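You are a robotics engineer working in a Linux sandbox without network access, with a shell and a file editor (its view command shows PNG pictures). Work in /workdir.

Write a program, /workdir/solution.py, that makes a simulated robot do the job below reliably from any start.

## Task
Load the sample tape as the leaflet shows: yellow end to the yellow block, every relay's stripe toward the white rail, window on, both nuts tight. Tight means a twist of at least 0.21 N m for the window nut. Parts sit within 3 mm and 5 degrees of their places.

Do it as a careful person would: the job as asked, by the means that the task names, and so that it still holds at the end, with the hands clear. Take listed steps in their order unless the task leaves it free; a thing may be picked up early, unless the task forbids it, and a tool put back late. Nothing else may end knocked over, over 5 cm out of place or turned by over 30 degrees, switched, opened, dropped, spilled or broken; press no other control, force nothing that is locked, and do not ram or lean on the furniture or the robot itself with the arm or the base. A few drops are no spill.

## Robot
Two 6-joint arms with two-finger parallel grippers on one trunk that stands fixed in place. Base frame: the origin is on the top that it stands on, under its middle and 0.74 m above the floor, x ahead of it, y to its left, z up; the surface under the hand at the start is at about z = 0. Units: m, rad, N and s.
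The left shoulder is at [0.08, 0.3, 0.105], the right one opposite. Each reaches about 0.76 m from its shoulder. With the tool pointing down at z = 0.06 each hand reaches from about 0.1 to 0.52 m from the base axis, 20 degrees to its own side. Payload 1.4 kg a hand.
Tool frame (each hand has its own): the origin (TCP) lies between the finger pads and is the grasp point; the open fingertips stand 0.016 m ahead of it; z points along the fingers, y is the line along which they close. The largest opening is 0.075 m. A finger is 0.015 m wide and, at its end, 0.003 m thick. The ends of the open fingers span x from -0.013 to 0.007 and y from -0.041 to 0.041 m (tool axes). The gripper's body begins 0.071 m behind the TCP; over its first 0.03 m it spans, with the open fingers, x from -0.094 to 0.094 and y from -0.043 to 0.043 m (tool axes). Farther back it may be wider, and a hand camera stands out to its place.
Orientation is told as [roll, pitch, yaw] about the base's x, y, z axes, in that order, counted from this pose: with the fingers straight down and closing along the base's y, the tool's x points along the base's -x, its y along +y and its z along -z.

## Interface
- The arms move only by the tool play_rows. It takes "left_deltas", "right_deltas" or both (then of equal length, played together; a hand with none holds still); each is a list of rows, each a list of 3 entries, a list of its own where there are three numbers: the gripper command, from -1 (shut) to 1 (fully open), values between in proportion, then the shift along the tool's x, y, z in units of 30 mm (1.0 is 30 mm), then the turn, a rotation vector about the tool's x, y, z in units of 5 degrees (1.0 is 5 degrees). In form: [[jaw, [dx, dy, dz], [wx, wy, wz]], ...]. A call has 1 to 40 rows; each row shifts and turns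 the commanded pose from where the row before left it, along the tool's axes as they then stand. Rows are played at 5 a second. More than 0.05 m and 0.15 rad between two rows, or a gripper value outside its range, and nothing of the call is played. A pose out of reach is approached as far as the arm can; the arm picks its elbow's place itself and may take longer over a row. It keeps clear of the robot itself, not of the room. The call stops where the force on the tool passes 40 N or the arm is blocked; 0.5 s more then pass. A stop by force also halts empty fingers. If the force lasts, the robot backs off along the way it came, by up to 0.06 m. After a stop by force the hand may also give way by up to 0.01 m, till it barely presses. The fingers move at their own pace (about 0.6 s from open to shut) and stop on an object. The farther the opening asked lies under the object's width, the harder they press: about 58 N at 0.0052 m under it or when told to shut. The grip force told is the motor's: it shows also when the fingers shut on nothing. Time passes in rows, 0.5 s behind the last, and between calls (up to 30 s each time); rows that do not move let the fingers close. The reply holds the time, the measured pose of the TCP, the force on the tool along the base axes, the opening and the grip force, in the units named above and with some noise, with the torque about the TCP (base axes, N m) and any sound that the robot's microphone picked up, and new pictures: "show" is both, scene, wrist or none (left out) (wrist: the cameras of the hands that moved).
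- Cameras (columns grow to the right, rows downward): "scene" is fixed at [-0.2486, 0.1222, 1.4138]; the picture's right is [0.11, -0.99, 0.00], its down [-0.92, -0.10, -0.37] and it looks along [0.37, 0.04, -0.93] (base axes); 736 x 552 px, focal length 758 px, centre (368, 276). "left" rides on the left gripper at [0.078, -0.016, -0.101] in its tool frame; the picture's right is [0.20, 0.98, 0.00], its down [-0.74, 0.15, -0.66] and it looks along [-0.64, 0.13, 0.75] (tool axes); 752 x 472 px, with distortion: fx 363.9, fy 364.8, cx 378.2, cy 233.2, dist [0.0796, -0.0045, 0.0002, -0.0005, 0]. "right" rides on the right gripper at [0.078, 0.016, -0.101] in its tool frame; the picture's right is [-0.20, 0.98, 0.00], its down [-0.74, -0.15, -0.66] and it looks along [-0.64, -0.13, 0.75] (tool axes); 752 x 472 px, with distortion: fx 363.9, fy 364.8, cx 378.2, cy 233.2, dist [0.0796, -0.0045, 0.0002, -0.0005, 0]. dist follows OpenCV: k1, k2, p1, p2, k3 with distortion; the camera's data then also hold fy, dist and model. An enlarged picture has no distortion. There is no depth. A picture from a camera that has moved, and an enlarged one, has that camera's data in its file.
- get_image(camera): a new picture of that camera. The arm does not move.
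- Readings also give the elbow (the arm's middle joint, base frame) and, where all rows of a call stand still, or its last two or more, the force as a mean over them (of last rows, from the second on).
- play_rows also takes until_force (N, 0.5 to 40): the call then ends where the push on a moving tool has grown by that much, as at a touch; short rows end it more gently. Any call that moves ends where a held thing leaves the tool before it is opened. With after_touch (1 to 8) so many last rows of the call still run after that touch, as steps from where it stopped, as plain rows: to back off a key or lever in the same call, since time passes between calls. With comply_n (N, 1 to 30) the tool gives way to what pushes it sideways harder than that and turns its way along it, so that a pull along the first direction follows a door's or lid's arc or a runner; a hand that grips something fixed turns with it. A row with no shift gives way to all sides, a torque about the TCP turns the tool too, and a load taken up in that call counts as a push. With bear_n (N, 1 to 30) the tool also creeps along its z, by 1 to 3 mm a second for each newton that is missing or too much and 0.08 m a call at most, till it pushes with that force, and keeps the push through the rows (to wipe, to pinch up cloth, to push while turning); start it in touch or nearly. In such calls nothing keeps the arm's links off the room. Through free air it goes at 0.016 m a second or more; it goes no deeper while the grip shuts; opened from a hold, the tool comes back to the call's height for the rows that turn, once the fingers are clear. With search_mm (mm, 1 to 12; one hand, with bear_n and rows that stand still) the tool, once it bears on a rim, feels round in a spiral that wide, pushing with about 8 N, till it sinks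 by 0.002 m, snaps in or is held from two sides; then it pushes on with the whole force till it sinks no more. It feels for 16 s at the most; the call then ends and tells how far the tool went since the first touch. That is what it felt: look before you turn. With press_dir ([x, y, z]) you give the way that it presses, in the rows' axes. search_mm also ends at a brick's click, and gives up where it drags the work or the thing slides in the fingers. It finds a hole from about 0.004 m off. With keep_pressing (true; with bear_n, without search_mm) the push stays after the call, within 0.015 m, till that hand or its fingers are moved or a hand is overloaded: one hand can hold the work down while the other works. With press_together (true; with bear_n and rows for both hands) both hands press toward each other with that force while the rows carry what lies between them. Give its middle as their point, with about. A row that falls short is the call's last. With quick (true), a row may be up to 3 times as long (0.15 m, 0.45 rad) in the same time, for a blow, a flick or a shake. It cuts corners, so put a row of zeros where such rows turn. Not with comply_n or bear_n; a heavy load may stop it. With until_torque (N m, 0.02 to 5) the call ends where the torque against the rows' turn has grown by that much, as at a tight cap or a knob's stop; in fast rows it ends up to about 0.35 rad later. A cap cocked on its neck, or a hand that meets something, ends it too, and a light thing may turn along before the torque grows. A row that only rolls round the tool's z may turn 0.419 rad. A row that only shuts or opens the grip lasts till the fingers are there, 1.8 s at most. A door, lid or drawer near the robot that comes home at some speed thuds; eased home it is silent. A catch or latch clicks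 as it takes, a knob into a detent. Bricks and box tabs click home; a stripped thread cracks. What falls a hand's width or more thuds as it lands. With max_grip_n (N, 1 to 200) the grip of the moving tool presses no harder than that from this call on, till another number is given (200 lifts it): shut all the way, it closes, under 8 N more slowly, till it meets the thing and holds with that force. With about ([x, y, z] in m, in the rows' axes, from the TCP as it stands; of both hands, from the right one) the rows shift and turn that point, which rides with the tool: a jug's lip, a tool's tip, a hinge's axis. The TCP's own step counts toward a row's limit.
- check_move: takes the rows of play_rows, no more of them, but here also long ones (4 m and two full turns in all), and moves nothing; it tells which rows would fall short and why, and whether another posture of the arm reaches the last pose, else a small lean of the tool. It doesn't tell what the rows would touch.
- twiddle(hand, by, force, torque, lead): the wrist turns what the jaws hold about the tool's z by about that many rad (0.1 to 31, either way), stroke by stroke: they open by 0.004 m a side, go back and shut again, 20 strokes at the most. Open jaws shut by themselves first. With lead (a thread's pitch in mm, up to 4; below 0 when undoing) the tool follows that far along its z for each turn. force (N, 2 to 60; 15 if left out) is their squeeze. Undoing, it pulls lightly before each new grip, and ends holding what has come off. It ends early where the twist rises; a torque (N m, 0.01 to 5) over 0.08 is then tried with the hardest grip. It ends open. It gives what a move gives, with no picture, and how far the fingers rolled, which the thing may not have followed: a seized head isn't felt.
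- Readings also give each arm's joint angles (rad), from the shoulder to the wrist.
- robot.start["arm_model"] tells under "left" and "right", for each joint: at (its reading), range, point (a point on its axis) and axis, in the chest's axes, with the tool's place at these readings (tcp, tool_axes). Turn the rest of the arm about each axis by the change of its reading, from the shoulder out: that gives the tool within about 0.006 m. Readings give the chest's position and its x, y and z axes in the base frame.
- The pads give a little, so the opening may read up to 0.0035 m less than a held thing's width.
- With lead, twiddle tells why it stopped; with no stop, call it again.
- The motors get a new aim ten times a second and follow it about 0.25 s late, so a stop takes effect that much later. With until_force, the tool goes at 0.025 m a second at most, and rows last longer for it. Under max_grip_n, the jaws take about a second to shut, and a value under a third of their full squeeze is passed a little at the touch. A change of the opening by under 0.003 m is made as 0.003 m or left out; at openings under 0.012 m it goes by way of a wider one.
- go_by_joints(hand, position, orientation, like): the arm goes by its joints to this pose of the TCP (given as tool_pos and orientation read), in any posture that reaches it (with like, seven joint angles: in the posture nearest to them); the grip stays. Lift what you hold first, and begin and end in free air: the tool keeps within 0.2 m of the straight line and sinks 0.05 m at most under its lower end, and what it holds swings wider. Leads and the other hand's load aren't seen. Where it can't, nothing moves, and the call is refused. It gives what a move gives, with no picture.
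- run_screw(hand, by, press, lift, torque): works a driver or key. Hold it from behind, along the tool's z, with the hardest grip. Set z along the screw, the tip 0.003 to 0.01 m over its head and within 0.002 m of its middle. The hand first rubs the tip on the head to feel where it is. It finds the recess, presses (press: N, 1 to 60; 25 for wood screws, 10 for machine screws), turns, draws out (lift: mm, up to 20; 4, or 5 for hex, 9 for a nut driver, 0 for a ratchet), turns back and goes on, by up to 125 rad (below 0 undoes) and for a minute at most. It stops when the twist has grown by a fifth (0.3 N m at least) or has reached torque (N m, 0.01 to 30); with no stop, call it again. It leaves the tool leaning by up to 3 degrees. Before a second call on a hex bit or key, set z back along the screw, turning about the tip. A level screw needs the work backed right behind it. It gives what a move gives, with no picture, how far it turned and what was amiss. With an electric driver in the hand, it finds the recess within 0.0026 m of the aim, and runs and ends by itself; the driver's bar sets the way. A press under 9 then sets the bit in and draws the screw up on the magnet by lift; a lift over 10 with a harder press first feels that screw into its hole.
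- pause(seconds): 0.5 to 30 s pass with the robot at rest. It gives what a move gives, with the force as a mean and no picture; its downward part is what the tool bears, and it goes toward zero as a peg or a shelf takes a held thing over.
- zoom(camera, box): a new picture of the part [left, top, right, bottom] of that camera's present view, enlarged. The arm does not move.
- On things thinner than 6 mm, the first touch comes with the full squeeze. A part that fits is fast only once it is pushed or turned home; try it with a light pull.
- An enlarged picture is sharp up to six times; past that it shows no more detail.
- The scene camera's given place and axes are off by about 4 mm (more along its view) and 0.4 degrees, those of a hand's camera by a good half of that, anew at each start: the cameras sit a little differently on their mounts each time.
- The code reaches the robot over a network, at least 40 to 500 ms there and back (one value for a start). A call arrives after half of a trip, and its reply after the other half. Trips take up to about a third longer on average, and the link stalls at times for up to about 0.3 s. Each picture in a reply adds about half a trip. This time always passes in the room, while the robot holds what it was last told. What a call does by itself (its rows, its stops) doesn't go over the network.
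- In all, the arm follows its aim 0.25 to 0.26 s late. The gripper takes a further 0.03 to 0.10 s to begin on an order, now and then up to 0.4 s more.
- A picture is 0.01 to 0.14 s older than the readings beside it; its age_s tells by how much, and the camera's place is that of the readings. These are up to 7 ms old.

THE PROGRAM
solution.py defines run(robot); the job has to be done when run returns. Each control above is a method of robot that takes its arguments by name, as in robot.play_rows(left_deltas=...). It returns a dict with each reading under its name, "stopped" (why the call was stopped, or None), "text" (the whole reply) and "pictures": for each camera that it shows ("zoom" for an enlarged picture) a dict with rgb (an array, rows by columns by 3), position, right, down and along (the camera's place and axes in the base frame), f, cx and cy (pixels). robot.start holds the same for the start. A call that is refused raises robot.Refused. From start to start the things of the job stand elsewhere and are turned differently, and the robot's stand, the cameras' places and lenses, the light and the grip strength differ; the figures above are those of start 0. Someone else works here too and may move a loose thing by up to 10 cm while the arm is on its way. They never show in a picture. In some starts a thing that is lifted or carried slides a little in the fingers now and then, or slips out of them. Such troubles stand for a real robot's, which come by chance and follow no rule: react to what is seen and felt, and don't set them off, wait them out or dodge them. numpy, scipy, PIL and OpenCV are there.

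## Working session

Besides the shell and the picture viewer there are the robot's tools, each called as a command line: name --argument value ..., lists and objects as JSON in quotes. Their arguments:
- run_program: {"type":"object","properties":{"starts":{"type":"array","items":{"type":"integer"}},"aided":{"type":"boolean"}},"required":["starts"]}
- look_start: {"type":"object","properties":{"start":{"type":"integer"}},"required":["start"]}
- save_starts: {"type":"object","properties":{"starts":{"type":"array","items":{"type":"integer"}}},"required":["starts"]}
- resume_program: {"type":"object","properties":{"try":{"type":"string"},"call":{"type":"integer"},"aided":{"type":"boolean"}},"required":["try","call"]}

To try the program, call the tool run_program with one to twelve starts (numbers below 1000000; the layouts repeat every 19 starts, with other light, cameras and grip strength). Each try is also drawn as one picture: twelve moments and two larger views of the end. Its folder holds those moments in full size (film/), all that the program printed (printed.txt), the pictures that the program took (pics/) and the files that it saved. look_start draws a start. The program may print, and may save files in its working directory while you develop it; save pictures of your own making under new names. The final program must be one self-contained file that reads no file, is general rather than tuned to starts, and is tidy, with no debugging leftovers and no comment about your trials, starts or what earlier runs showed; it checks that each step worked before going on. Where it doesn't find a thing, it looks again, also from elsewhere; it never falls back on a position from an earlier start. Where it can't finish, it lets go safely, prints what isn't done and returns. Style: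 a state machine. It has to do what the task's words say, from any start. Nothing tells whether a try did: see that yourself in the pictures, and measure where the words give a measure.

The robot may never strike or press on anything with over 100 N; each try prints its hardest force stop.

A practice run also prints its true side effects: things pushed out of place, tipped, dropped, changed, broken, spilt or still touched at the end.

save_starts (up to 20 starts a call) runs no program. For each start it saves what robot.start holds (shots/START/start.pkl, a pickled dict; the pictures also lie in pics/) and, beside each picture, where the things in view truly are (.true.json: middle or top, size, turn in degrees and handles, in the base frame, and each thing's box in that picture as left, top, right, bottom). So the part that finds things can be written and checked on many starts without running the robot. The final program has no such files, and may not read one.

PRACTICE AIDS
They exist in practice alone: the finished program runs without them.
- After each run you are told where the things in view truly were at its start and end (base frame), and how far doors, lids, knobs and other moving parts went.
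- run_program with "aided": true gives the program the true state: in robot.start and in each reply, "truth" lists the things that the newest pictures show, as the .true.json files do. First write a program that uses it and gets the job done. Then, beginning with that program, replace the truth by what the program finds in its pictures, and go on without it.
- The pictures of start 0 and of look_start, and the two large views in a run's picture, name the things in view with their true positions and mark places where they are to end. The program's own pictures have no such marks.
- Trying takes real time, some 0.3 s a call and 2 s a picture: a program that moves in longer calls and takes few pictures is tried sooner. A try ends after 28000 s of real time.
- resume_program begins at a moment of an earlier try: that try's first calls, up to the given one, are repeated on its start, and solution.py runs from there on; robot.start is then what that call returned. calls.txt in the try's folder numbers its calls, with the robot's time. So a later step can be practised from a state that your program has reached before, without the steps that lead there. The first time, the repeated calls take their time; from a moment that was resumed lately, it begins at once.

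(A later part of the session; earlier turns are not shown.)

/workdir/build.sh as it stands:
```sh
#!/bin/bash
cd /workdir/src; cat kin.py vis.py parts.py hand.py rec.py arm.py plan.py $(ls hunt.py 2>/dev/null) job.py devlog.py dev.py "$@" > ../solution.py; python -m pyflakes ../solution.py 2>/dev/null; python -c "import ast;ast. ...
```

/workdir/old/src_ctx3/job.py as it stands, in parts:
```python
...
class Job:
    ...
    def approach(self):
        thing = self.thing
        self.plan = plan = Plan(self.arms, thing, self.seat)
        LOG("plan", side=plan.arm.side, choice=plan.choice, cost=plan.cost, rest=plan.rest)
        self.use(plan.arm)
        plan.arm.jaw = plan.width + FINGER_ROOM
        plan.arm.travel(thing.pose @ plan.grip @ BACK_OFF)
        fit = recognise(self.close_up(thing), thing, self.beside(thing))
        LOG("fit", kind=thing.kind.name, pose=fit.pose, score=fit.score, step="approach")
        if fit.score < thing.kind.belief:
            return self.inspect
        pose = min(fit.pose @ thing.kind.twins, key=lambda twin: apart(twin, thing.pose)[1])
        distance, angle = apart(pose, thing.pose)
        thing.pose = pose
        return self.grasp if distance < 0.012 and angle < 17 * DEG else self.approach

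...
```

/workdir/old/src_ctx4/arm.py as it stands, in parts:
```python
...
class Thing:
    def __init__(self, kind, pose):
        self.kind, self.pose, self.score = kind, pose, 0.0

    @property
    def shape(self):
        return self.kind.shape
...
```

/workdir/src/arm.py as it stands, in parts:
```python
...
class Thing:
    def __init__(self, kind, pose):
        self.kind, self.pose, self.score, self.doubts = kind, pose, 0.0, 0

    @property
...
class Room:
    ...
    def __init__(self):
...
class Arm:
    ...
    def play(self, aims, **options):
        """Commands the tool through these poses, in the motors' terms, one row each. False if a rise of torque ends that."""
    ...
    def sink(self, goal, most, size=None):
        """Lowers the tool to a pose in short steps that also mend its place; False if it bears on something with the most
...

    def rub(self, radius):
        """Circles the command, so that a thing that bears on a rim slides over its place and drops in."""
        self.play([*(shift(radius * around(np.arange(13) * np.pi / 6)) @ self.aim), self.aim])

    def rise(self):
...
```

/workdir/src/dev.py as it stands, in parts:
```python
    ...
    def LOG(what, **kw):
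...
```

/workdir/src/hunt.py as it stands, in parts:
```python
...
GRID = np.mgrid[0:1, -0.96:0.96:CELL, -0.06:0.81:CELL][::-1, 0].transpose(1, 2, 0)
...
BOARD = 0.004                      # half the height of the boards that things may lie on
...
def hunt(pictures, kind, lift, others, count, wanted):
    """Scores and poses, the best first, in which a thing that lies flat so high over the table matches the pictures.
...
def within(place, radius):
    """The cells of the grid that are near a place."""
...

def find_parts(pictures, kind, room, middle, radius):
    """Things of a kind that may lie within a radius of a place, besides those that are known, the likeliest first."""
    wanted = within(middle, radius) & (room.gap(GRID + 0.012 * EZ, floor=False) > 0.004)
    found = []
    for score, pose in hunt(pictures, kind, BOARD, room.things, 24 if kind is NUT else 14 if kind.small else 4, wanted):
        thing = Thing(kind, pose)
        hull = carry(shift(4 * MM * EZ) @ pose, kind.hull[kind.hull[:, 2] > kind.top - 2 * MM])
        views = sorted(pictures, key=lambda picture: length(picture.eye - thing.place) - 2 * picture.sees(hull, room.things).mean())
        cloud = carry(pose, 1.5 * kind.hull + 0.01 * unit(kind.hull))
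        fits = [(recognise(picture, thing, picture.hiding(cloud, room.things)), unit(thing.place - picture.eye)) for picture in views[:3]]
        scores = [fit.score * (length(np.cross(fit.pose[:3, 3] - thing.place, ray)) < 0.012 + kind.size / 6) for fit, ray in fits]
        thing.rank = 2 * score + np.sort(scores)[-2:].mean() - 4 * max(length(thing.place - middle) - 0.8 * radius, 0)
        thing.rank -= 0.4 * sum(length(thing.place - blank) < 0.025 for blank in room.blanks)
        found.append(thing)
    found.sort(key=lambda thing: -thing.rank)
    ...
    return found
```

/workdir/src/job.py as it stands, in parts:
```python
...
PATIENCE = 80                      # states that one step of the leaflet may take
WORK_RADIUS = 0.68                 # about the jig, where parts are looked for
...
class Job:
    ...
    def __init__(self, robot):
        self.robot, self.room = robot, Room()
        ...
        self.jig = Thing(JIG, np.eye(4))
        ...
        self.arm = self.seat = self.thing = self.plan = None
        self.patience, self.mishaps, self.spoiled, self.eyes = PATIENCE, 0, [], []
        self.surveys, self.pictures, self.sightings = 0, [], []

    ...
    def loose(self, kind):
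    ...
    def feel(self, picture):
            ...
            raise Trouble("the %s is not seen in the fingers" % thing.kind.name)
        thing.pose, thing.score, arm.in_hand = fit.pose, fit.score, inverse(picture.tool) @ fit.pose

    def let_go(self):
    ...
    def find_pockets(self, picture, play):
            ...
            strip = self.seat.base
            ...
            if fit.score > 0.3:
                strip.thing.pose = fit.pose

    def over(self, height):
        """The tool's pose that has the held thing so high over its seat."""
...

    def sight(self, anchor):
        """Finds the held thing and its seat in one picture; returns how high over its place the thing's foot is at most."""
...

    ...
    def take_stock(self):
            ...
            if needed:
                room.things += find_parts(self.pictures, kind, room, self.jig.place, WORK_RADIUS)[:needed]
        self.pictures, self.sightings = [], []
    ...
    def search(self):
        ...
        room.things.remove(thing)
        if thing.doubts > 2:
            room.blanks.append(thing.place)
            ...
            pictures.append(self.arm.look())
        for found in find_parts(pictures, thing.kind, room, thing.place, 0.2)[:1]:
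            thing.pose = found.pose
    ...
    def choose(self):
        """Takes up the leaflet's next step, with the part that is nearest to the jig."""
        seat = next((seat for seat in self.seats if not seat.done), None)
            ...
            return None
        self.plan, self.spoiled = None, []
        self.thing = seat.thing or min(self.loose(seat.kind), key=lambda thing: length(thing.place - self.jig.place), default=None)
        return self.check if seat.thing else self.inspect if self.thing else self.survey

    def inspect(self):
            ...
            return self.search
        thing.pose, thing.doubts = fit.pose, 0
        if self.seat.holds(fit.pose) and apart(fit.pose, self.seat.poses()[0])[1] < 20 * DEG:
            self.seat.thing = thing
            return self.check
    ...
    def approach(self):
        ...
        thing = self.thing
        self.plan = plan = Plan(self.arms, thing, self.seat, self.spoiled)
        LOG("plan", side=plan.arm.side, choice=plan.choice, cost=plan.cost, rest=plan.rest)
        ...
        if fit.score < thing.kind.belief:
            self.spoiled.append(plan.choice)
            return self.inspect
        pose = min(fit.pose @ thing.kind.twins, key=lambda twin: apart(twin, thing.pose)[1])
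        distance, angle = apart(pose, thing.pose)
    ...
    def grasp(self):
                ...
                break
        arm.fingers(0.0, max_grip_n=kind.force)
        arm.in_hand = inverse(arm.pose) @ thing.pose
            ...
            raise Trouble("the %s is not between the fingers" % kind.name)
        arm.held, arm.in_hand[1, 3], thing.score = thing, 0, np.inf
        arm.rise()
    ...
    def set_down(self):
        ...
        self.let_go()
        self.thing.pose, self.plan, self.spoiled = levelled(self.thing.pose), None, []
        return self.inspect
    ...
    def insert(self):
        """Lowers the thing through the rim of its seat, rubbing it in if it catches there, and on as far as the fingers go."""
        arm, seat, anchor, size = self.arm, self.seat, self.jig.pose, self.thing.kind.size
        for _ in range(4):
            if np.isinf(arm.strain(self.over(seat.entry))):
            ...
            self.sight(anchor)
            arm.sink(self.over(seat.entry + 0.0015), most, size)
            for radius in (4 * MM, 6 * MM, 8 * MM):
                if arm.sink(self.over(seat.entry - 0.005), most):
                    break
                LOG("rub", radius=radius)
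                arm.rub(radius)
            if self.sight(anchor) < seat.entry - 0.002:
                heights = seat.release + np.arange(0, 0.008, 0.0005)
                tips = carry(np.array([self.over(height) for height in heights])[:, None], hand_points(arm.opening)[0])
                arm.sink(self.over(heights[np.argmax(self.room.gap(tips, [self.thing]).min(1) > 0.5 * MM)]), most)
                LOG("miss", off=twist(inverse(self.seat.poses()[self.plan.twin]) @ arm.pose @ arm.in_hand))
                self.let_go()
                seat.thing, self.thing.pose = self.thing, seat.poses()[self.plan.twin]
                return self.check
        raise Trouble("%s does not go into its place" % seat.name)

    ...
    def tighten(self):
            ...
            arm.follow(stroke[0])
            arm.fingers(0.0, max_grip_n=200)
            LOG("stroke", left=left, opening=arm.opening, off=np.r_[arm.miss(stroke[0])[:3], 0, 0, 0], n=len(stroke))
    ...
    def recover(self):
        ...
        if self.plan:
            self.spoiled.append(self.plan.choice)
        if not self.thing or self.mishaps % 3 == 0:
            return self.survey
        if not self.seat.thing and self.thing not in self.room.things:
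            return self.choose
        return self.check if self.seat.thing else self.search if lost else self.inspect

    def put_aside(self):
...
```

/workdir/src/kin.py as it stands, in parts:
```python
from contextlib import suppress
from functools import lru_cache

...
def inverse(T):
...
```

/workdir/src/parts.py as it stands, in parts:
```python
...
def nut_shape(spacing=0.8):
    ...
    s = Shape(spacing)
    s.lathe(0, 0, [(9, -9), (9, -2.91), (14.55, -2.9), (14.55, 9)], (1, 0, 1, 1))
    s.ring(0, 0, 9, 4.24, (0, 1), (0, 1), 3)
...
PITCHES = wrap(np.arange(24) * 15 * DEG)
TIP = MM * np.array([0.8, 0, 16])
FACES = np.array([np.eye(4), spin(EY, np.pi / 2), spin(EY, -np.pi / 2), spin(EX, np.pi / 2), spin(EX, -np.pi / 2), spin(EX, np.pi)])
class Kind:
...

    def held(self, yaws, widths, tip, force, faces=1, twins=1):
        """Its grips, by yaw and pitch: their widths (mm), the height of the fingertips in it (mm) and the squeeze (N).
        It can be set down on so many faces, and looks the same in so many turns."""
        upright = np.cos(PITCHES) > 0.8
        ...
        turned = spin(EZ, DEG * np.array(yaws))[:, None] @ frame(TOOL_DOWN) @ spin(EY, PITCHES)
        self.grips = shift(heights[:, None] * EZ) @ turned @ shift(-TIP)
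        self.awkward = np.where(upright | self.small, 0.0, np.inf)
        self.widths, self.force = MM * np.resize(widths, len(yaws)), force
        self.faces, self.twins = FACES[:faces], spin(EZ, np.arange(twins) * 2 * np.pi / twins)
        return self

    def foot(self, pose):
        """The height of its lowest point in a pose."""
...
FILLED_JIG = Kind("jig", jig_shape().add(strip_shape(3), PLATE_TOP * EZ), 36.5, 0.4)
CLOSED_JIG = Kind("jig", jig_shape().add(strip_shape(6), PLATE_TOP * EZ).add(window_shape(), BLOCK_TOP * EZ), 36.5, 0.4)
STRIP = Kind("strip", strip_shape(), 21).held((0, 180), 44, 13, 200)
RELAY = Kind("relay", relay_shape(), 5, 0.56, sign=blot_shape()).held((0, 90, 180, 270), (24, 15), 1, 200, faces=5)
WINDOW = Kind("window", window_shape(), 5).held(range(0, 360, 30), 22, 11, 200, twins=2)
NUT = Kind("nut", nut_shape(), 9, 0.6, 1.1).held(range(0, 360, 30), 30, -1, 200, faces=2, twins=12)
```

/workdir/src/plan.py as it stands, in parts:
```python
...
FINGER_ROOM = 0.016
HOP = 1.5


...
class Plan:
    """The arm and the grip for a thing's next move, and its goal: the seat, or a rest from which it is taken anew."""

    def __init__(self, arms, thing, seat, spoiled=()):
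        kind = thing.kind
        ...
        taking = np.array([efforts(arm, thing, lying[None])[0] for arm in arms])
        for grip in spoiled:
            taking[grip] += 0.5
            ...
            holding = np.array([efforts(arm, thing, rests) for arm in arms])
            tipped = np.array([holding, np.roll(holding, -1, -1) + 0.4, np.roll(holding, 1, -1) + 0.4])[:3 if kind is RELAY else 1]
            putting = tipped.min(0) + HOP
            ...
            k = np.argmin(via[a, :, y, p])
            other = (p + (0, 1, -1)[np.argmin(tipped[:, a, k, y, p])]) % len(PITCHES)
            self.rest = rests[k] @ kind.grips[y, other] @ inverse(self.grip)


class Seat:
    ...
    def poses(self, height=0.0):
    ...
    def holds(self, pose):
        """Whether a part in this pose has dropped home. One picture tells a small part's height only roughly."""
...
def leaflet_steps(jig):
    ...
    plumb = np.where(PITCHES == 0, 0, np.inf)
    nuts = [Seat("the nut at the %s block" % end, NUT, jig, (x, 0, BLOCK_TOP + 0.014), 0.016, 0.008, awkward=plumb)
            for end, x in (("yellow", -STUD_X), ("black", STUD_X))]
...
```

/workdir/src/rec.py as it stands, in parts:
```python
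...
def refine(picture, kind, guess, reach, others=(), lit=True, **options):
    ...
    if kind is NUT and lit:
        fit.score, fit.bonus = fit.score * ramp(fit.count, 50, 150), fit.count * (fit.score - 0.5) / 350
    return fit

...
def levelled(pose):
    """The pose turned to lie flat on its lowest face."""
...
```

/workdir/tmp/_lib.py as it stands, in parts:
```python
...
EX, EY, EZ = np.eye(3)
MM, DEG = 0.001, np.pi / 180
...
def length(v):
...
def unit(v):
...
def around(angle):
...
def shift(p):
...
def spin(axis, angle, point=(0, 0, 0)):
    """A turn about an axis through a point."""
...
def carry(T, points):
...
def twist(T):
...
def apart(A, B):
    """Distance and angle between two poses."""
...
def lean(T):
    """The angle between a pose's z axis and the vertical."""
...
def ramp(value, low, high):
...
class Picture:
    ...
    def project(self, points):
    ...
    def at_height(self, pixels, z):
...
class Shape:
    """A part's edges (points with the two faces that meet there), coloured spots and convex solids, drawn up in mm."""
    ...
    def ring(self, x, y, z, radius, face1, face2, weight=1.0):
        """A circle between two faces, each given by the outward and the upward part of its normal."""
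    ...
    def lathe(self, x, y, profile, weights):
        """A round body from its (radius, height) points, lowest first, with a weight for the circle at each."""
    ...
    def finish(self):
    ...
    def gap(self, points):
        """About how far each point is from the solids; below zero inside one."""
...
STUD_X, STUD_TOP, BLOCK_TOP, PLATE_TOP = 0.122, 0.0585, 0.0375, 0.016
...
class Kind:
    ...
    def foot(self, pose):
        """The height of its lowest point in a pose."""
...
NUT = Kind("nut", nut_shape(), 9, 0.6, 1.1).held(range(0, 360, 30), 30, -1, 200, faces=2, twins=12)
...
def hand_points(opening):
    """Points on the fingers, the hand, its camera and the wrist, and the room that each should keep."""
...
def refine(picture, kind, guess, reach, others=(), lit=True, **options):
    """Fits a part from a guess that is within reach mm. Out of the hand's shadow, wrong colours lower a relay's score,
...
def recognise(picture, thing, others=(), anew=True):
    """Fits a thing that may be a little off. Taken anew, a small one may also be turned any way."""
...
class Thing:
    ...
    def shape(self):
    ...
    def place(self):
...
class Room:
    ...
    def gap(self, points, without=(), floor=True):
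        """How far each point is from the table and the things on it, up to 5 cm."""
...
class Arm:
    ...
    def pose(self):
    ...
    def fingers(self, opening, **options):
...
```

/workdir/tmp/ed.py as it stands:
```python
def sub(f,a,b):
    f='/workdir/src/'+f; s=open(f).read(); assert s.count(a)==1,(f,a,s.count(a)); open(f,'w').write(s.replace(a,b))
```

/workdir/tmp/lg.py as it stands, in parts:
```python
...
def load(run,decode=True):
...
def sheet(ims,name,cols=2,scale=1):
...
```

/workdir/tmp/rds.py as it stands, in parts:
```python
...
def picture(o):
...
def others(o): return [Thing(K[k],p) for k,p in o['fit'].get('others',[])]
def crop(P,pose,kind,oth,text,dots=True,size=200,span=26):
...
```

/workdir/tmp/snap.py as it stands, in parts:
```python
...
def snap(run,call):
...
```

```bash
cd /workdir/tmp; python n2.py 0 -v | paste - - - | cut -c1-150
```

```text
ok  17_2 578 w0 l0 s0.91 b0.27 z8	ok  17_2 580 w0 l0 s0.78 b0.18 z8	ok  17_2 596 w0 l0 s0.91 b0.27 z3
ok  17_2 599 w0 l0 s0.88 b0.24 z1	ok  17_2 715 w0 l0 s0.88 b0.25 z3	ok  17_2 717 w0 l0 s0.90 b0.26 z2
ok  17_2 756 w0 l0 s0.90 b0.26 z53	ok  17_2 759 w0 l0 s0.91 b0.27 z51	ok  17_2 799 w0 l0 s0.89 b0.25 z50
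ok  17_2 802 w0 l0 s0.82 b0.20 z51	ok  17_2 890 w0 l0 s0.92 b0.28 z3	ok  17_2 892 w0 l0 s0.91 b0.26 z2
ok  17_5 507 w0 l0 s0.91 b0.27 z5	ok  17_5 509 w0 l0 s0.86 b0.24 z6	ok  17_5 525 w0 l0 s0.93 b0.28 z2
ok  17_5 528 w0 l0 s0.94 b0.29 z6	ok  17_5 646 w46 l46 s0.81 b0.21 z-3	ok  17_5 648 w46 l46 s0.85 b0.26 z-3
ok  17_5 668 w0 l0 s0.92 b0.27 z5	ok  17_5 670 w0 l0 s0.90 b0.26 z5	ok  18_11 672 w0 l0 s0.93 b0.28 z1
ok  18_11 675 w0 l0 s0.93 b0.31 z-3	ok  18_11 693 w0 l0 s0.91 b0.27 z5	ok  18_11 695 w0 l0 s0.89 b0.26 z5
ok  18_11 803 w0 l0 s0.92 b0.27 z2	ok  18_11 806 w0 l0 s0.91 b0.30 z-3	ok  18_11 823 w0 l0 s0.91 b0.27 z5
ok  18_11 825 w0 l0 s0.90 b0.26 z5	BAD 19_19 497 w23 l0 s0.84 b0.22 z-2	ok  19_19 499 w0 l0 s0.90 b0.29 z-2
ok  19_19 501 w0 l0 s0.86 b0.23 z-2	ok  19_19 612 w0 l0 s0.90 b0.26 z-1	ok  19_19 614 w0 l0 s0.95 b0.29 z-1
ok  19_19 630 w0 l0 s0.92 b0.27 z1	ok  19_19 633 w0 l0 s0.84 b0.22 z3	ok  19_20 471 w0 l0 s0.91 b0.27 z1
ok  19_20 473 w0 l0 s0.86 b0.24 z1	ok  19_20 488 w0 l0 s0.92 b0.28 z4	ok  19_20 491 w0 l0 s0.87 b0.24 z4
ok  19_20 606 w0 l0 s0.88 b0.25 z8	ok  19_20 608 w0 l0 s0.91 b0.26 z8	ok  19_20 626 w180 l179 s0.82 b0.29 z0
ok  19_20 630 w180 l179 s0.79 b0.26 z-0	ok  19_20 683 w180 l179 s0.85 b0.31 z1	ok  19_20 687 w180 l179 s0.83 b0.29 z-0
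ok  19_20 691 w180 l179 s0.84 b0.30 z0	ok  19_20 745 w180 l179 s0.83 b0.30 z0	ok  19_20 747 w180 l177 s0.92 b0.35 z0
ok  19_20 749 w180 l179 s0.84 b0.30 z0	ok  19_20 751 w180 l179 s0.91 b0.36 z-1	ok  19_20 753 w180 l179 s0.78 b0.25 z-1
ok  19_20 755 w180 l179 s0.81 b0.26 z-2	BAD 19_20 793 w- l79 s0.66 b0.13 z60	BAD 19_20 796 w- l91 s0.73 b0.13 z37
BAD 19_20 798 w- l91 s0.76 b0.19 z49	BAD 19_20 801 w- l92 s0.80 b0.24 z56	BAD 19_20 803 w- l100 s0.71 b0.17 z52
BAD 19_20 806 w- l57 s0.69 b0.15 z48	ok  19_20 859 w90 l89 s0.78 b0.22 z4	ok  19_20 865 w90 l96 s0.77 b0.21 z-9
ok  19_20 868 w90 l94 s0.81 b0.25 z-8	ok  19_20 921 w90 l89 s0.78 b0.22 z7	ok  19_20 929 w90 l89 s0.79 b0.24 z2
ok  19_20 933 w90 l89 s0.78 b0.22 z5	ok  19_20 940 w90 l96 s0.75 b0.20 z-8	ok  19_20 997 w90 l89 s0.80 b0.23 z6
ok  19_20 1005 w90 l89 s0.78 b0.21 z9	ok  19_22 458 w0 l0 s0.94 b0.29 z-3	ok  19_22 460 w0 l0 s0.89 b0.25 z-3
ok  19_22 575 w29 l29 s0.89 b0.28 z-1	ok  19_22 577 w29 l27 s0.62 b0.08 z-3	ok  19_26 473 w0 l0 s0.90 b0.26 z11
ok  19_26 475 w0 l0 s0.89 b0.26 z11	ok  19_26 630 w46 l46 s0.82 b0.24 z2	ok  19_26 632 w43 l43 s0.95 b0.26 z1
ok  19_26 648 w0 l0 s0.92 b0.27 z4	ok  19_26 651 w0 l0 s0.91 b0.27 z5	ok  19_36 547 w0 l0 s0.92 b0.27 z-4
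ok  19_36 549 w0 l0 s0.91 b0.30 z-6	ok  19_36 569 w0 l0 s0.91 b0.27 z3	ok  19_36 571 w0 l0 s0.84 b0.22 z3
ok  19_36 680 w47 l47 s0.73 b0.18 z1	ok  19_36 682 w47 l48 s0.91 b0.27 z-1	83 bad 7 0.3s each
```

```bash
cd /workdir/tmp; cat > n3.py <<'E'
from rds import *
D=[o for o in pickle.load(open('nuts.pkl','rb')) if o['run']=='019_start20' and o['call']>850]
ims=[]
for o in D:
    P=picture(o); oth=others(o); place=P.at_height(P.project(o['fit']['pose'][:3,3]),.013)
    fit=recognise(P,Thing(NUT,shift(place)),oth)
    ims.append(crop(P,fit.pose,NUT,oth,'%d l%d s%.2f z%.0f %s'%(o['call'],np.degrees(lean(fit.pose)),fit.score,NUT.foot(fit.pose)*1000,(fit.pose[:2,3]*1000).round()),size=300,span=22))
sheet(ims,'a',5)
E
python n3.py
```

```text
(no output)
```

View /workdir/tmp/a.png

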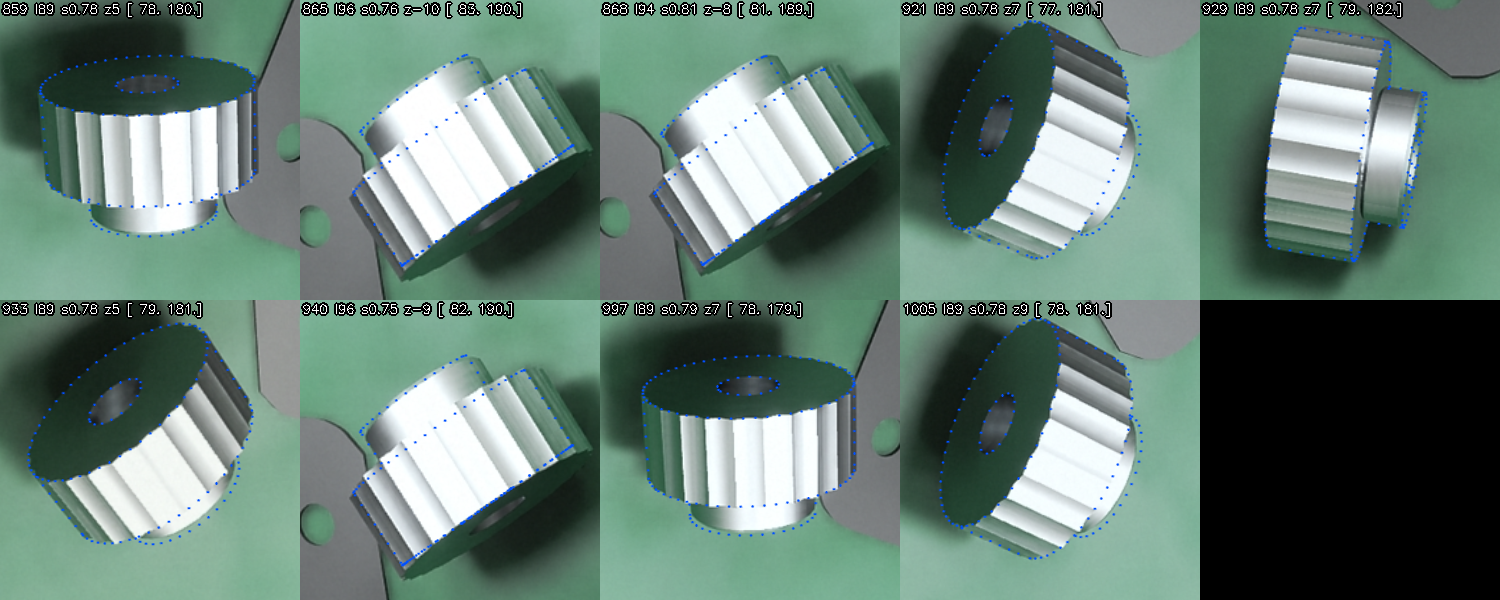

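```bash
cd /workdir/tmp; cat > n4.py <<'E'
from rds import *
D=[o for o in pickle.load(open('nuts.pkl','rb')) if o['run']=='019_start20' and (o['call']>850 or 620<o['call']<760) and o['call'] not in(865,868,940)]
S=[]
for o in D:
    P=picture(o); oth=others(o); place=P.at_height(P.project(o['fit']['pose'][:3,3]),.013)
    S.append((P,oth,recognise(P,Thing(NUT,shift(place)),oth).pose))
for r,c,zt,w in[(9,0,-9,0),(8.5,0,-9,0),(8,0,-9,0),(9,.7,-9,.5),(8.7,.7,-9,.5),(8.4,.7,-9,.5),(8.7,1,-9,.5),(8.4,.5,-9,.5),(8.7,.7,-8.5,.5),(8.4,.7,-8.5,.5),(8.1,.7,-9,.5)]:
    s=Shape(.8)
    if c: s.lathe(0,0,[(r-c,zt),(r,zt+c),(r,-2.91),(14.55,-2.9),(14.55,9)],(.7,.7,0,1,1))
    else: s.lathe(0,0,[(r,zt),(r,-2.91),(14.55,-2.9),(14.55,9)],(1,0,1,1))
    s.ring(0, 0, 9, 4.24, (0, 1), (0, 1), 3); s.ring(0, 0, zt, 4.24, (0, -1), (0, -1), 3); NUT.shape=s.finish()
    F=[refine(P,NUT,pose,1.5,oth,slack=[.02]*3+[DEG]*3) for P,oth,pose in S]
    print(r,c,zt,'%.3f %.3f'%(np.mean([f.score for f in F[:11]]),np.mean([f.score for f in F[11:]])),[round(NUT.foot(f.pose)*1000) for f in F])
P,oth,pose=S[7]; a=crop(P,pose,NUT,oth,'',size=500,span=18,dots=False); P,oth,pose=S[13]
sheet([a,crop(P,pose,NUT,oth,'',size=500,span=18,dots=False)],'a',2)
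E
python n4.py
```

```text
9 0 -9 0.835 0.785 [0, -1, 0, 0, 0, 0, 1, 0, -1, -1, -2, 4, 7, 7, 5, 6, 9]
8.5 0 -9 0.836 0.800 [0, 0, 1, 0, 0, 1, 1, 0, -1, -1, 0, 6, 7, 7, 5, 6, 8]
8 0 -9 0.829 0.806 [1, 1, 2, 1, 2, 1, 2, 1, 1, 0, 0, 6, 7, 7, 5, 9, 9]
9 0.7 -9 0.829 0.808 [0, 0, 1, 0, 1, 1, 1, 0, 0, -1, 0, 7, 6, 7, 4, 8, 8]
8.7 0.7 -9 0.823 0.812 [1, 1, 2, 1, 1, 1, 2, 1, 0, -1, 1, 8, 7, 7, 5, 9, 9]
8.4 0.7 -9 0.799 0.811 [1, 0, 2, 1, 1, 1, 1, 1, 0, 0, -2, 9, 8, 7, 6, 10, 9]
8.7 1 -9 0.799 0.811 [1, 1, 2, 0, 1, 1, 1, 1, 0, 0, -2, 9, 8, 8, 6, 10, 9]
8.4 0.5 -9 0.815 0.811 [1, 1, 2, 1, 1, 1, 2, 1, 0, 0, -2, 8, 7, 8, 5, 9, 9]
8.7 0.7 -8.5 0.832 0.812 [2, 1, 2, 1, 2, 2, 2, 2, 0, 0, 0, 9, 9, 10, 6, 10, 10]
8.4 0.7 -8.5 0.810 0.804 [1, 1, 2, 1, 2, 1, 2, 1, 0, 0, 0, 9, 9, 9, 6, 10, 10]
8.1 0.7 -9 0.775 0.809 [1, 1, 1, 0, 1, 1, 2, 1, 0, 0, -2, 9, 9, 7, 6, 10, 10]
```

View /workdir/tmp/a.png

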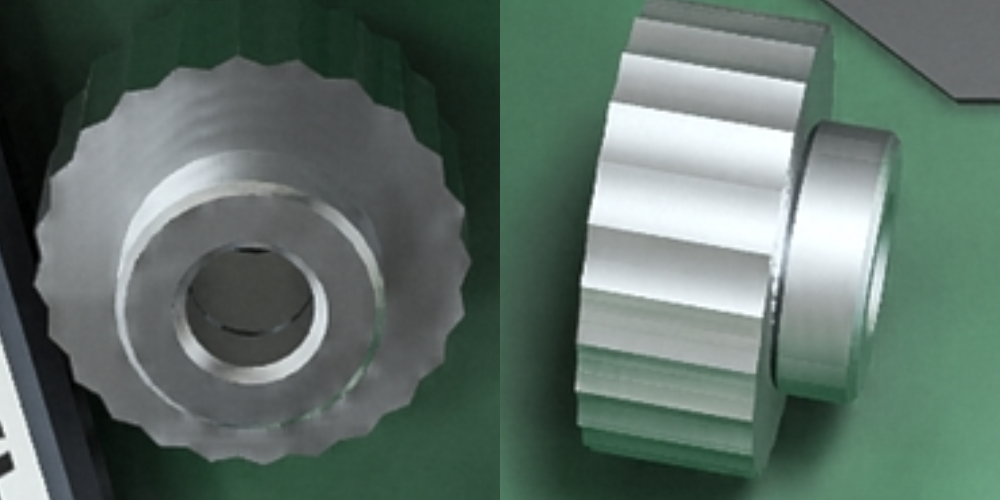

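```bash
cd /workdir/tmp; python - <<'E'
from ed import sub
sub('parts.py','[(9, -9), (9, -2.91), (14.55, -2.9), (14.55, 9)], (1, 0, 1, 1))','[(8.3, -9), (9, -8.3), (9, -2.91), (14.55, -2.9), (14.55, 9)], (0.6, 0.6, 0, 1, 1))')
sub('parts.py','''    def held(self, yaws, widths, tip, force, faces=1, twins=1):
        """Its grips, by yaw and pitch: their widths (mm), the height of the fingertips in it (mm) and the squeeze (N).
        It can be set down on so many faces, and looks the same in so many turns."""''','''    def held(self, yaws, widths, tip, depth=0, faces=1, twins=1):
        """Its grips, by yaw and pitch: their widths, the height of the fingertips in it when it is upright and otherwise how far
        they pass its middle (all in mm). It can be set down on so many faces, and looks the same in so many turns."""''')
sub('parts.py','''@ turned @ shift(-TIP)''','''@ turned @ shift(np.outer(~upright, MM * depth * EZ) - TIP)''')
sub('parts.py','''        self.widths, self.force = MM * np.resize(widths, len(yaws)), force
''','''        self.widths = MM * np.resize(widths, len(yaws))
''')
sub('parts.py','44, 13, 200)','44, 13)')
sub('parts.py','(24, 15), 1, 200, faces=5)','(24, 15), 1, faces=5)')
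sub('parts.py','22, 11, 200, twins=2)','22, 11, twins=2)')
sub('parts.py','30, -1, 200, faces=2','30, -1, depth=5, faces=2')
sub('job.py','arm.fingers(0.0, max_grip_n=kind.force)','arm.fingers(0.0, max_grip_n=200)')
sub('plan.py','[:3 if kind is RELAY else 1]','[:3 if kind.small else 1]')
sub('rec.py','''        fit.score, fit.bonus = fit.score * ramp(fit.count, 50, 150), fit.count * (fit.score - 0.5) / 350
''','''        fit.score *= ramp(fit.count, 50, 150) * (1 - ramp(kind.foot(fit.pose), 0.02, 0.04) * np.sin(lean(fit.pose)) ** 2 / 2)
        fit.bonus = fit.count * (fit.score - 0.5) / 350
''')
E
python n2.py 1; cat > p2.py <<'E'
from snap import *
import time
job=snap('19_20',617); room=job.room; print([(t.kind.name,t.place.round(3)) for t in room.things])
seat=job.seat; t=job.thing
kind=NUT if sys.argv[1]=='n' else RELAY
if kind is RELAY:
    seat=job.seats[8]; job.jig.kind=FILLED_JIG; t.kind=RELAY; room.things=[x for x in room.things if x.kind is not NUT]
rng=np.random.default_rng(0); face=FACES[int(sys.argv[2])]
ys=np.arange(.5,-.61,-.1)
print('     '+' '.join('%7d'%(y*100) for y in ys))
for x in np.arange(.45,.04,-.08):
    row=''
    for y in ys:
        t.pose=shift([x,y,0])@spin(EZ,rng.uniform(0,6.3))@face; t.pose[2,3]-=kind.foot(t.pose)
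        if room.gap(carry(t.pose,kind.hull),[t],floor=False).min()<.003: row+='       #'; continue
        s=''
        for hop in range(6):
            p=Plan(job.arms,t,seat)
            if not np.isfinite(p.cost): s+='!'; break
            s+=p.arm.side[0]
            if p.rest is None: break
            t.pose=levelled(p.rest); t.pose[2,3]-=t.kind.foot(t.pose)
        row+='%8s'%s
    print('%4d'%(x*100),row,flush=True)
E
time python p2.py n 5
```

```text
BAD 17_5 646 w46 l26 s0.69 b0.12 z-7
BAD 19_19 497 w23 l0 s0.84 b0.22 z-1
BAD 19_20 796 w- l89 s0.78 b0.20 z20
BAD 19_20 801 w- l170 s0.65 b0.15 z54
83 bad 4 0.4s each
snapshot 617 search
[('robot', array([ 0.,  0.,  0.])), ('jig', array([ 0.3,  0.1,  0. ])), ('leaflet', array([ 0.5,  0.1, -0. ])), ('relay', array([ 0.3,  0. ,  0. ])), ('relay', array([ 0.3,  0.1,  0. ])), ('relay', array([ 0.3,  0.1,  0. ])), ('relay', array([ 0.3,  0.1,  0. ])), ('relay', array([ 0.3,  0.1,  0. ])), ('relay', array([ 0.3,  0.2,  0. ])), ('relay', array([ 0.3,  0.2,  0. ])), ('nut', array([ 0.3,  0.2,  0.1])), ('nut', array([ 0.3, -0.2,  0. ])), ('relay', array([ 0.3,  0. ,  0. ]))]
          50      40      30      20      10       0      -9     -19     -29     -39     -49     -59
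  45        !     lrr     lrr       !     lrr     rll       !       !       !     rll     rll     rll
  37      lrr     lrr     lrr       !       !       !     rll       !     rll     rll     rll     rll
  28        !     lrr       !       #       #       #       !     rll     rll     rll       !       !
  20      lrr     lrr       !       #       #       #       !     rll     rll       !       !     rll
  12      lrr       !       !       !       !       !     rll       !       !       !       !     rll
   4      lrr       !       #       !       !       #       !       !       #       !     rll     rll
real	2m32.895s
user	4m5.363s
sys	0m7.746s
```

```bash
cd /workdir/tmp; python - <<'E'
from ed import sub
sub('plan.py','''            tipped = np.array([holding, np.roll(holding, -1, -1) + 0.4, np.roll(holding, 1, -1) + 0.4])[:3 if kind.small else 1]
            putting = tipped.min(0) + HOP
''','''            putting = HOP + reduce(np.minimum, (np.roll(holding, (-dy, -dp), (2, 3)) + TIPPED * abs(dp) for dy, dp in kind.leeway))
''')
sub('plan.py','''            other = (p + (0, 1, -1)[np.argmin(tipped[:, a, k, y, p])]) % len(PITCHES)
            self.rest = rests[k] @ kind.grips[y, other] @ inverse(self.grip)
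''','''            others = tuple(((kind.leeway + (y, p)) % kind.grips.shape[:2]).T)
            other = np.argmin(holding[a, k][others] + TIPPED * np.abs(kind.leeway[:, 1]))
            self.rest = rests[k] @ kind.grips[others][other] @ inverse(self.grip)
''')
sub('plan.py','HOP = 1.5\n','HOP, TIPPED = 1.5, 0.4             # the costs of putting a thing down, and of doing so a little aslant\n')
sub('parts.py','''        return self

    def foot''','''        # Steps of yaw and pitch to the grips that stand for a grip when it is set down: a small thing rights itself.
        self.leeway = np.array([(y, p) for y in range(0, len(yaws), len(yaws) // twins) for p in ((0, 1, -1) if self.small else (0,))])
        return self

    def foot''')
sub('kin.py','from functools import lru_cache','from functools import lru_cache, reduce')
E
time python p2.py n 5
```

```text
snapshot 617 search
[('robot', array([ 0.,  0.,  0.])), ('jig', array([ 0.3,  0.1,  0. ])), ('leaflet', array([ 0.5,  0.1, -0. ])), ('relay', array([ 0.3,  0. ,  0. ])), ('relay', array([ 0.3,  0.1,  0. ])), ('relay', array([ 0.3,  0.1,  0. ])), ('relay', array([ 0.3,  0.1,  0. ])), ('relay', array([ 0.3,  0.1,  0. ])), ('relay', array([ 0.3,  0.2,  0. ])), ('relay', array([ 0.3,  0.2,  0. ])), ('nut', array([ 0.3,  0.2,  0.1])), ('nut', array([ 0.3, -0.2,  0. ])), ('relay', array([ 0.3,  0. ,  0. ]))]
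          50      40      30      20      10       0      -9     -19     -29     -39     -49     -59
  45      lrr     lrr     lrr     lrr     lrr     lrr     rll     rll     rll     rll     rll     rll
  37      lrr     lrr     lrr     lrr     lrr     lrr     rll     rll     rll     rll     rll     rll
  28      lrr     lrr     lrr       #       #       #     lrr     rll     rll     rll     rll     rll
  20      lrr     lrr     lrr       #       #       #     rll     rll     rll     rll     rll     rll
  12      lrr     lrr       !     lrr     lrr     rll     rll     rll       !     rll     rll     rll
   4      lrr       !       #       !     lrr       #     lrr       !       #       !     rll     rll
real	3m25.244s
user	5m29.984s
sys	0m10.615s
```

```bash
cd /workdir/tmp; (python p2.py r 5 > p2_r5.txt 2>&1 &) ; cat > s2.py <<'E'
from lg import *
import os
np.set_printoptions(precision=1,suppress=True,linewidth=200)
for run in sorted(sum((glob.glob('/workdir/runs/'+a) for a in sys.argv[1:]),[])):
    state=None; row=''; kind=''; prev=None; step=None
    for nm,kw,r in load(run):
        if nm!='note': continue
        w=kw['what']
        if w=='state':
            if state=='insert' and 'R' in row: print(run[-7:],kind,row)
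            state=kw['name']; row='#%d'%kw['call']
        if w=='fit' and kw['step']=='held': kind=kw['kind']; held=kw
        if state!='insert': continue
        if w=='miss' and prev=='fit': row+=' S(%.1f,%.1f,%.1f|%.2f)'%(*kw['off'][:3]*1000,held['score'])
        if w=='step': step=kw
        if w=='rub': row+=' R%.1f'%(-step['off'][2]*1000-5)
        prev=w
E
python s2.py '019*'
```

```text
start19 RELAY #136 S(0.1,0.8,24.3|0.74) R0.5 R0.5 R0.5 S(-0.5,0.2,19.9|0.75) S(-0.4,-0.3,23.7|0.75) R0.8 S(0.5,-0.0,15.7|0.74)
start19 RELAY #251 S(-0.8,1.5,21.5|0.69) R1.4 R1.4 R1.6 S(-0.0,-1.7,17.1|0.70)
start20 RELAY #390 S(-0.5,-0.2,24.0|0.87) R0.4 R0.2 R0.0 S(-2.2,2.2,19.7|0.87) S(1.9,-2.1,22.0|0.88) S(-1.4,0.3,15.0|0.85)
start22 NUT #470 S(-0.7,-0.8,21.1|0.95) R-0.2 S(-0.1,0.0,11.3|0.95)
start29 RELAY #292 S(0.3,-1.0,24.6|0.82) R2.0 S(-0.3,-0.3,14.2|0.85)
start29 WINDOW #456 S(-2.3,-1.7,26.5|0.76) R1.0 R0.9 S(2.2,0.0,11.5|0.73)
start36 STRIP #95 S(0.6,-1.0,26.0|0.95) R-0.5 S(-0.7,1.0,11.9|0.91)
start36 RELAY #138 S(-0.5,-0.6,25.2|0.77) R0.9 R0.8 R0.9 S(0.3,0.1,14.7|0.73)
start36 RELAY #207 S(3.2,3.5,24.2|0.88) R-0.4 R-1.0 S(1.6,-1.3,13.2|0.81)
start36 RELAY #403 S(0.8,-0.4,24.6|0.66) R2.2 R2.0 R1.9 S(-2.1,-1.2,22.6|0.70) S(0.3,-0.8,23.6|0.65) R3.6 R2.9 R3.3 S(-1.8,-0.4,24.1|0.75) S(-0.6,-0.5,23.9|0.66) R4.3 R4.1 R4.0 S(-1.0,1.5,23.7|0.68) S(-1.6,-0.1,24.0|0.70) R4.6 R4.2 R4.2 S(-1.2,0.1,24.2|0.69)
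start36 WINDOW #522 S(-0.4,1.1,26.4|0.79) R0.1 S(0.6,0.3,16.0|0.78)
```

```bash
cd /workdir/tmp; python - <<'E'
from ed import sub
sub('arm.py','''    def rub(self, radius):
        """Circles the command, so that a thing that bears on a rim slides over its place and drops in."""
        self.play([*(shift(radius * around(np.arange(13) * np.pi / 6)) @ self.aim), self.aim])
''','''    def work_in(self, goal, most):
        """Lowers the tool to a pose, and rubs in circles if what it holds catches on a rim; False if that stays caught."""
        for radius in (4 * MM, 6 * MM, 8 * MM):
            if self.sink(goal, most):
                return True
            LOG("rub", radius=radius)
            self.play([*(shift(radius * around(np.arange(13) * np.pi / 6)) @ self.aim), self.aim])
        return self.sink(goal, most)
''')
sub('arm.py','''        self.kind, self.pose, self.score, self.doubts = kind, pose, 0.0, 0
''','''        self.kind, self.pose, self.score = kind, pose, 0.0
        self.doubts, self.spoiled = 0, []   # how often it was missed, and the grips that failed on it
        self.distance = None                # from the camera of the hand that holds it, once a touch has told that
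''')
sub('job.py','''            for radius in (4 * MM, 6 * MM, 8 * MM):
                if arm.sink(self.over(seat.entry - 0.005), most):
                    break
                LOG("rub", radius=radius)
                arm.rub(radius)
            if self.sight(anchor) < seat.entry - 0.002:
                heights = seat.release + np.arange(0, 0.008, 0.0005)
                tips = carry(np.array([self.over(height) for height in heights])[:, None], hand_points(arm.opening)[0])
                arm.sink(self.over(heights[np.argmax(self.room.gap(tips, [self.thing]).min(1) > 0.5 * MM)]), most)
                LOG("miss", off=twist(inverse(self.seat.poses()[self.plan.twin]) @ arm.pose @ arm.in_hand))
                self.let_go()
                seat.thing, self.thing.pose = self.thing, seat.poses()[self.plan.twin]
                return self.check
''','''            through = arm.work_in(self.over(max(seat.entry - 0.0065, self.deepest() + 0.0015)), most)
            above = self.sight(anchor) - seat.entry
            if through and above < -0.002:
                arm.sink(self.over(self.deepest()), most)
                LOG("miss", off=twist(inverse(self.seat.poses()[self.plan.twin]) @ arm.pose @ arm.in_hand))
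                self.let_go()
                seat.thing, thing.pose = thing, seat.poses()[self.plan.twin]
                return self.check
            if thing.kind.small and not through:
                # It stands on the rim, and that tells its distance from the camera better than its size in a picture does.
                sight = carry(arm.pose, arm.mount[:3, 3]) - thing.place
                thing.distance = length(sight) * (1 + (above - MM) / sight[2])
                LOG("range", above=above, distance=thing.distance, was=length(sight))
''')
sub('job.py','''        arm, seat, anchor, size = self.arm, self.seat, self.jig.pose, self.thing.kind.size
''','''        arm, seat, thing, anchor = self.arm, self.seat, self.thing, self.jig.pose
''')
sub('job.py','most, size)','most, thing.kind.size)')
sub('job.py','''    def sight(self, anchor):''','''    def deepest(self):
        """The height over its seat down to which the fingers can take the held thing."""
        heights = self.seat.release + np.arange(0, 0.008, 0.0005)
        tips = carry(np.array([self.over(height) for height in heights])[:, None], hand_points(self.arm.opening)[0])
        return heights[np.argmax(self.room.gap(tips, [self.thing]).min(1) > 0.5 * MM)]

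    def sight(self, anchor):''')
sub('job.py','''        thing.pose, thing.score, arm.in_hand = fit.pose, fit.score, inverse(picture.tool) @ fit.pose
''','''        if thing.distance:
            fit.pose[:3, 3] = picture.eye + thing.distance * unit(fit.pose[:3, 3] - picture.eye)
        thing.pose, thing.score, arm.in_hand = fit.pose, fit.score, inverse(picture.tool) @ fit.pose
''')
sub('job.py','''arm.held, arm.in_hand[1, 3], thing.score = thing, 0, np.inf''','''arm.held, arm.in_hand[1, 3], thing.score, thing.distance, thing.doubts = thing, 0, np.inf, None, 0''')
sub('plan.py','0.016, 0.008, awkward','0.016, 0.0095, awkward')
# spoiled grips belong to the thing
sub('plan.py','def __init__(self, arms, thing, seat, spoiled=()):','def __init__(self, arms, thing, seat):')
sub('plan.py','for grip in spoiled:','for grip in thing.spoiled:')
sub('job.py','self.patience, self.mishaps, self.spoiled, self.eyes = PATIENCE, 0, [], []','self.patience, self.mishaps, self.eyes = PATIENCE, 0, []')
sub('job.py','''        """Takes up the leaflet's next step, with the part that is nearest to the jig."""''','''        """Takes up the leaflet's next step, with a part that is near the jig and has given the least trouble."""''')
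sub('job.py','''        self.plan, self.spoiled = None, []
        self.thing = seat.thing or min(self.loose(seat.kind), key=lambda thing: length(thing.place - self.jig.place), default=None)
''','''        parts = sorted(self.loose(seat.kind), key=lambda thing: length(thing.place - self.jig.place) + len(thing.spoiled) // 2)
        self.thing, self.plan = seat.thing or next(iter(parts), None), None
''')
sub('job.py','''        thing.pose, thing.doubts = fit.pose, 0
        if self.seat.holds(fit.pose) and apart(fit.pose, self.seat.poses()[0])[1] < 20 * DEG:
''','''        thing.pose = fit.pose
        if self.seat.holds(fit.pose) and any(apart(fit.pose, twin)[1] < 20 * DEG for twin in self.seat.poses()):
''')
sub('job.py','Plan(self.arms, thing, self.seat, self.spoiled)','Plan(self.arms, thing, self.seat)')
sub('job.py','''            self.spoiled.append(plan.choice)
            return self.inspect
''','''            thing.spoiled.append(plan.choice)
            return self.inspect if len(thing.spoiled) % 2 else self.search
''')
sub('job.py','self.thing.pose, self.plan, self.spoiled = levelled','self.thing.pose, self.plan, self.thing.spoiled = levelled')
sub('job.py','''            self.spoiled.append(self.plan.choice)
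        if not self.thing or self.mishaps % 3 == 0:
            return self.survey
        if not self.seat.thing and self.thing not in self.room.things:
            return self.choose
        return self.check if self.seat.thing else self.search if lost else self.inspect
''','''            self.thing.spoiled.append(self.plan.choice)
        if lost:
            return self.search
        return self.choose if self.thing and self.mishaps % 4 else self.survey
''')
sub('job.py','''        if thing.doubts > 2:''','''        if thing.doubts > 3:''')
# search on the jig as well
sub('hunt.py','''def find_parts(pictures, kind, room, middle, radius):
    """Things of a kind that may lie within a radius of a place, besides those that are known, the likeliest first."""
    wanted = within(middle, radius) & (room.gap(GRID + 0.012 * EZ, floor=False) > 0.004)
    found = []
    for score, pose in hunt(pictures, kind, BOARD, room.things, 24 if kind is NUT else 14 if kind.small else 4, wanted):
''','''def find_parts(pictures, kind, room, middle, radius, fallen):
    """Things of a kind that may lie within a radius of a place, besides those that are known, the likeliest first.
    One that may have fallen is also looked for on top of other things."""
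    near, free = within(middle, radius), room.gap(GRID + 0.012 * EZ, floor=False) > 0.004
    count, found = 24 if kind is NUT else 14 if kind.small else 4, []
    guesses = hunt(pictures, kind, BOARD, room.things, count, near & free)
    covered = near & ~free & (room.gap(GRID + 0.08 * EZ, floor=False) > 0.01)
    if fallen and covered.any():
        guesses += hunt(pictures, kind, BLOCK_TOP, room.things, count // 2, covered)
    for score, pose in guesses:
''')
sub('job.py','self.jig.place, WORK_RADIUS)','self.jig.place, WORK_RADIUS, self.surveys > 1)')
sub('job.py','thing.place, 0.2)[:1]','thing.place, 0.2, True)[:1]')
E
cat p2_r5.txt; sed -n '/def recover/,/def put_aside/p' ../src/job.py; cat fake.py | head -60
```

```text
snapshot 617 search
[('robot', array([ 0.,  0.,  0.])), ('jig', array([ 0.3,  0.1,  0. ])), ('leaflet', array([ 0.5,  0.1, -0. ])), ('relay', array([ 0.3,  0. ,  0. ])), ('relay', array([ 0.3,  0.1,  0. ])), ('relay', array([ 0.3,  0.1,  0. ])), ('relay', array([ 0.3,  0.1,  0. ])), ('relay', array([ 0.3,  0.1,  0. ])), ('relay', array([ 0.3,  0.2,  0. ])), ('relay', array([ 0.3,  0.2,  0. ])), ('nut', array([ 0.3,  0.2,  0.1])), ('nut', array([ 0.3, -0.2,  0. ])), ('relay', array([ 0.3,  0. ,  0. ]))]
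          50      40      30      20      10       0      -9     -19     -29     -39     -49     -59
  45      lrr     lrr     lrr     lrr     lrl     rll     lrr     rll     rll     rll     rll     rll
    def recover(self):
        """Takes the hand out of the way, puts down what it still holds, and has the step taken up again."""
        arm = self.arm
        self.mishaps += 1
        if arm.held and arm.opening > self.plan.width / 2:
            return self.put_aside
        arm.fingers(min(max(arm.jaw, arm.opening + 0.012), FULL_OPENING))
        if arm.held:
            self.thing.pose = levelled(arm.pose @ arm.in_hand)
            self.thing.pose[2, 3] -= self.thing.kind.foot(self.thing.pose)
        lost, arm.held = arm.held, None
        if arm.pose[2, 3] < 0.11:
            arm.rise()
        if self.plan:
            self.thing.spoiled.append(self.plan.choice)
        if lost:
            return self.search
        return self.choose if self.thing and self.mishaps % 4 else self.survey

    def put_aside(self):
"""Crude stand-in for the robot (no physics, black pictures) to catch crashes."""
from lg import *
class Fake:
    Refused=type('Refused',(Exception,),{})
    def __init__(s,G,i):
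        s.G=G; s.start=pickle.load(open(f'/workdir/shots/{i}/start.pkl','rb')); s.start['truth']=truth(i); s.n=0; s.rows=0
        from scipy.spatial.transform import Rotation as R; s.R=R
        s.T={a:G['frame'](R.from_euler('xyz',s.start[a+'_orientation']).as_matrix()@G['TOOL_DOWN'],s.start[a+'_tool_pos']) for a in('left','right')}
        s.M={a:G['inverse'](s.T[a])@G['camera_pose'](s.start['pictures'][a]) for a in s.T}; s.o={a:.075 for a in s.T}
    def reply(s):
        r=dict(stopped=None,text='',time=s.rows*.2+s.n*.7); s.n+=1
        for a,T in s.T.items(): r[a+'_tool_pos']=T[:3,3].tolist(); r[a+'_orientation']=s.R.from_matrix(T[:3,:3]@s.G['TOOL_DOWN']).as_euler('xyz').tolist(); r[a+'_opening']=s.o[a]
        return r
    def play_rows(s,**kw):
        for a in s.T:
            for j,d,w in kw.get(a+'_deltas',[]):
                d=np.array(d)*.03; w=np.radians(w)*5; assert np.linalg.norm(d)<=.05 and np.linalg.norm(w)<=.15,(d,w)
                s.T[a]=s.T[a]@s.G['untwist'](np.r_[d,w]); s.o[a]=(j+1)*.0375; s.rows+=1
        return s.reply()
    def go_by_joints(s,**kw): return s.reply()
    def zoom(s,camera,box):
        C=s.T[camera]@s.M[camera]; k=752/(box[2]-box[0])
        return dict(pictures=dict(zoom=dict(rgb=np.zeros((472,752,3),np.uint8),position=C[:3,3],right=C[:3,0],down=C[:3,1],along=C[:3,2],f=370*k,cx=(378-box[0])*k,cy=(233-box[1])*k)))
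```

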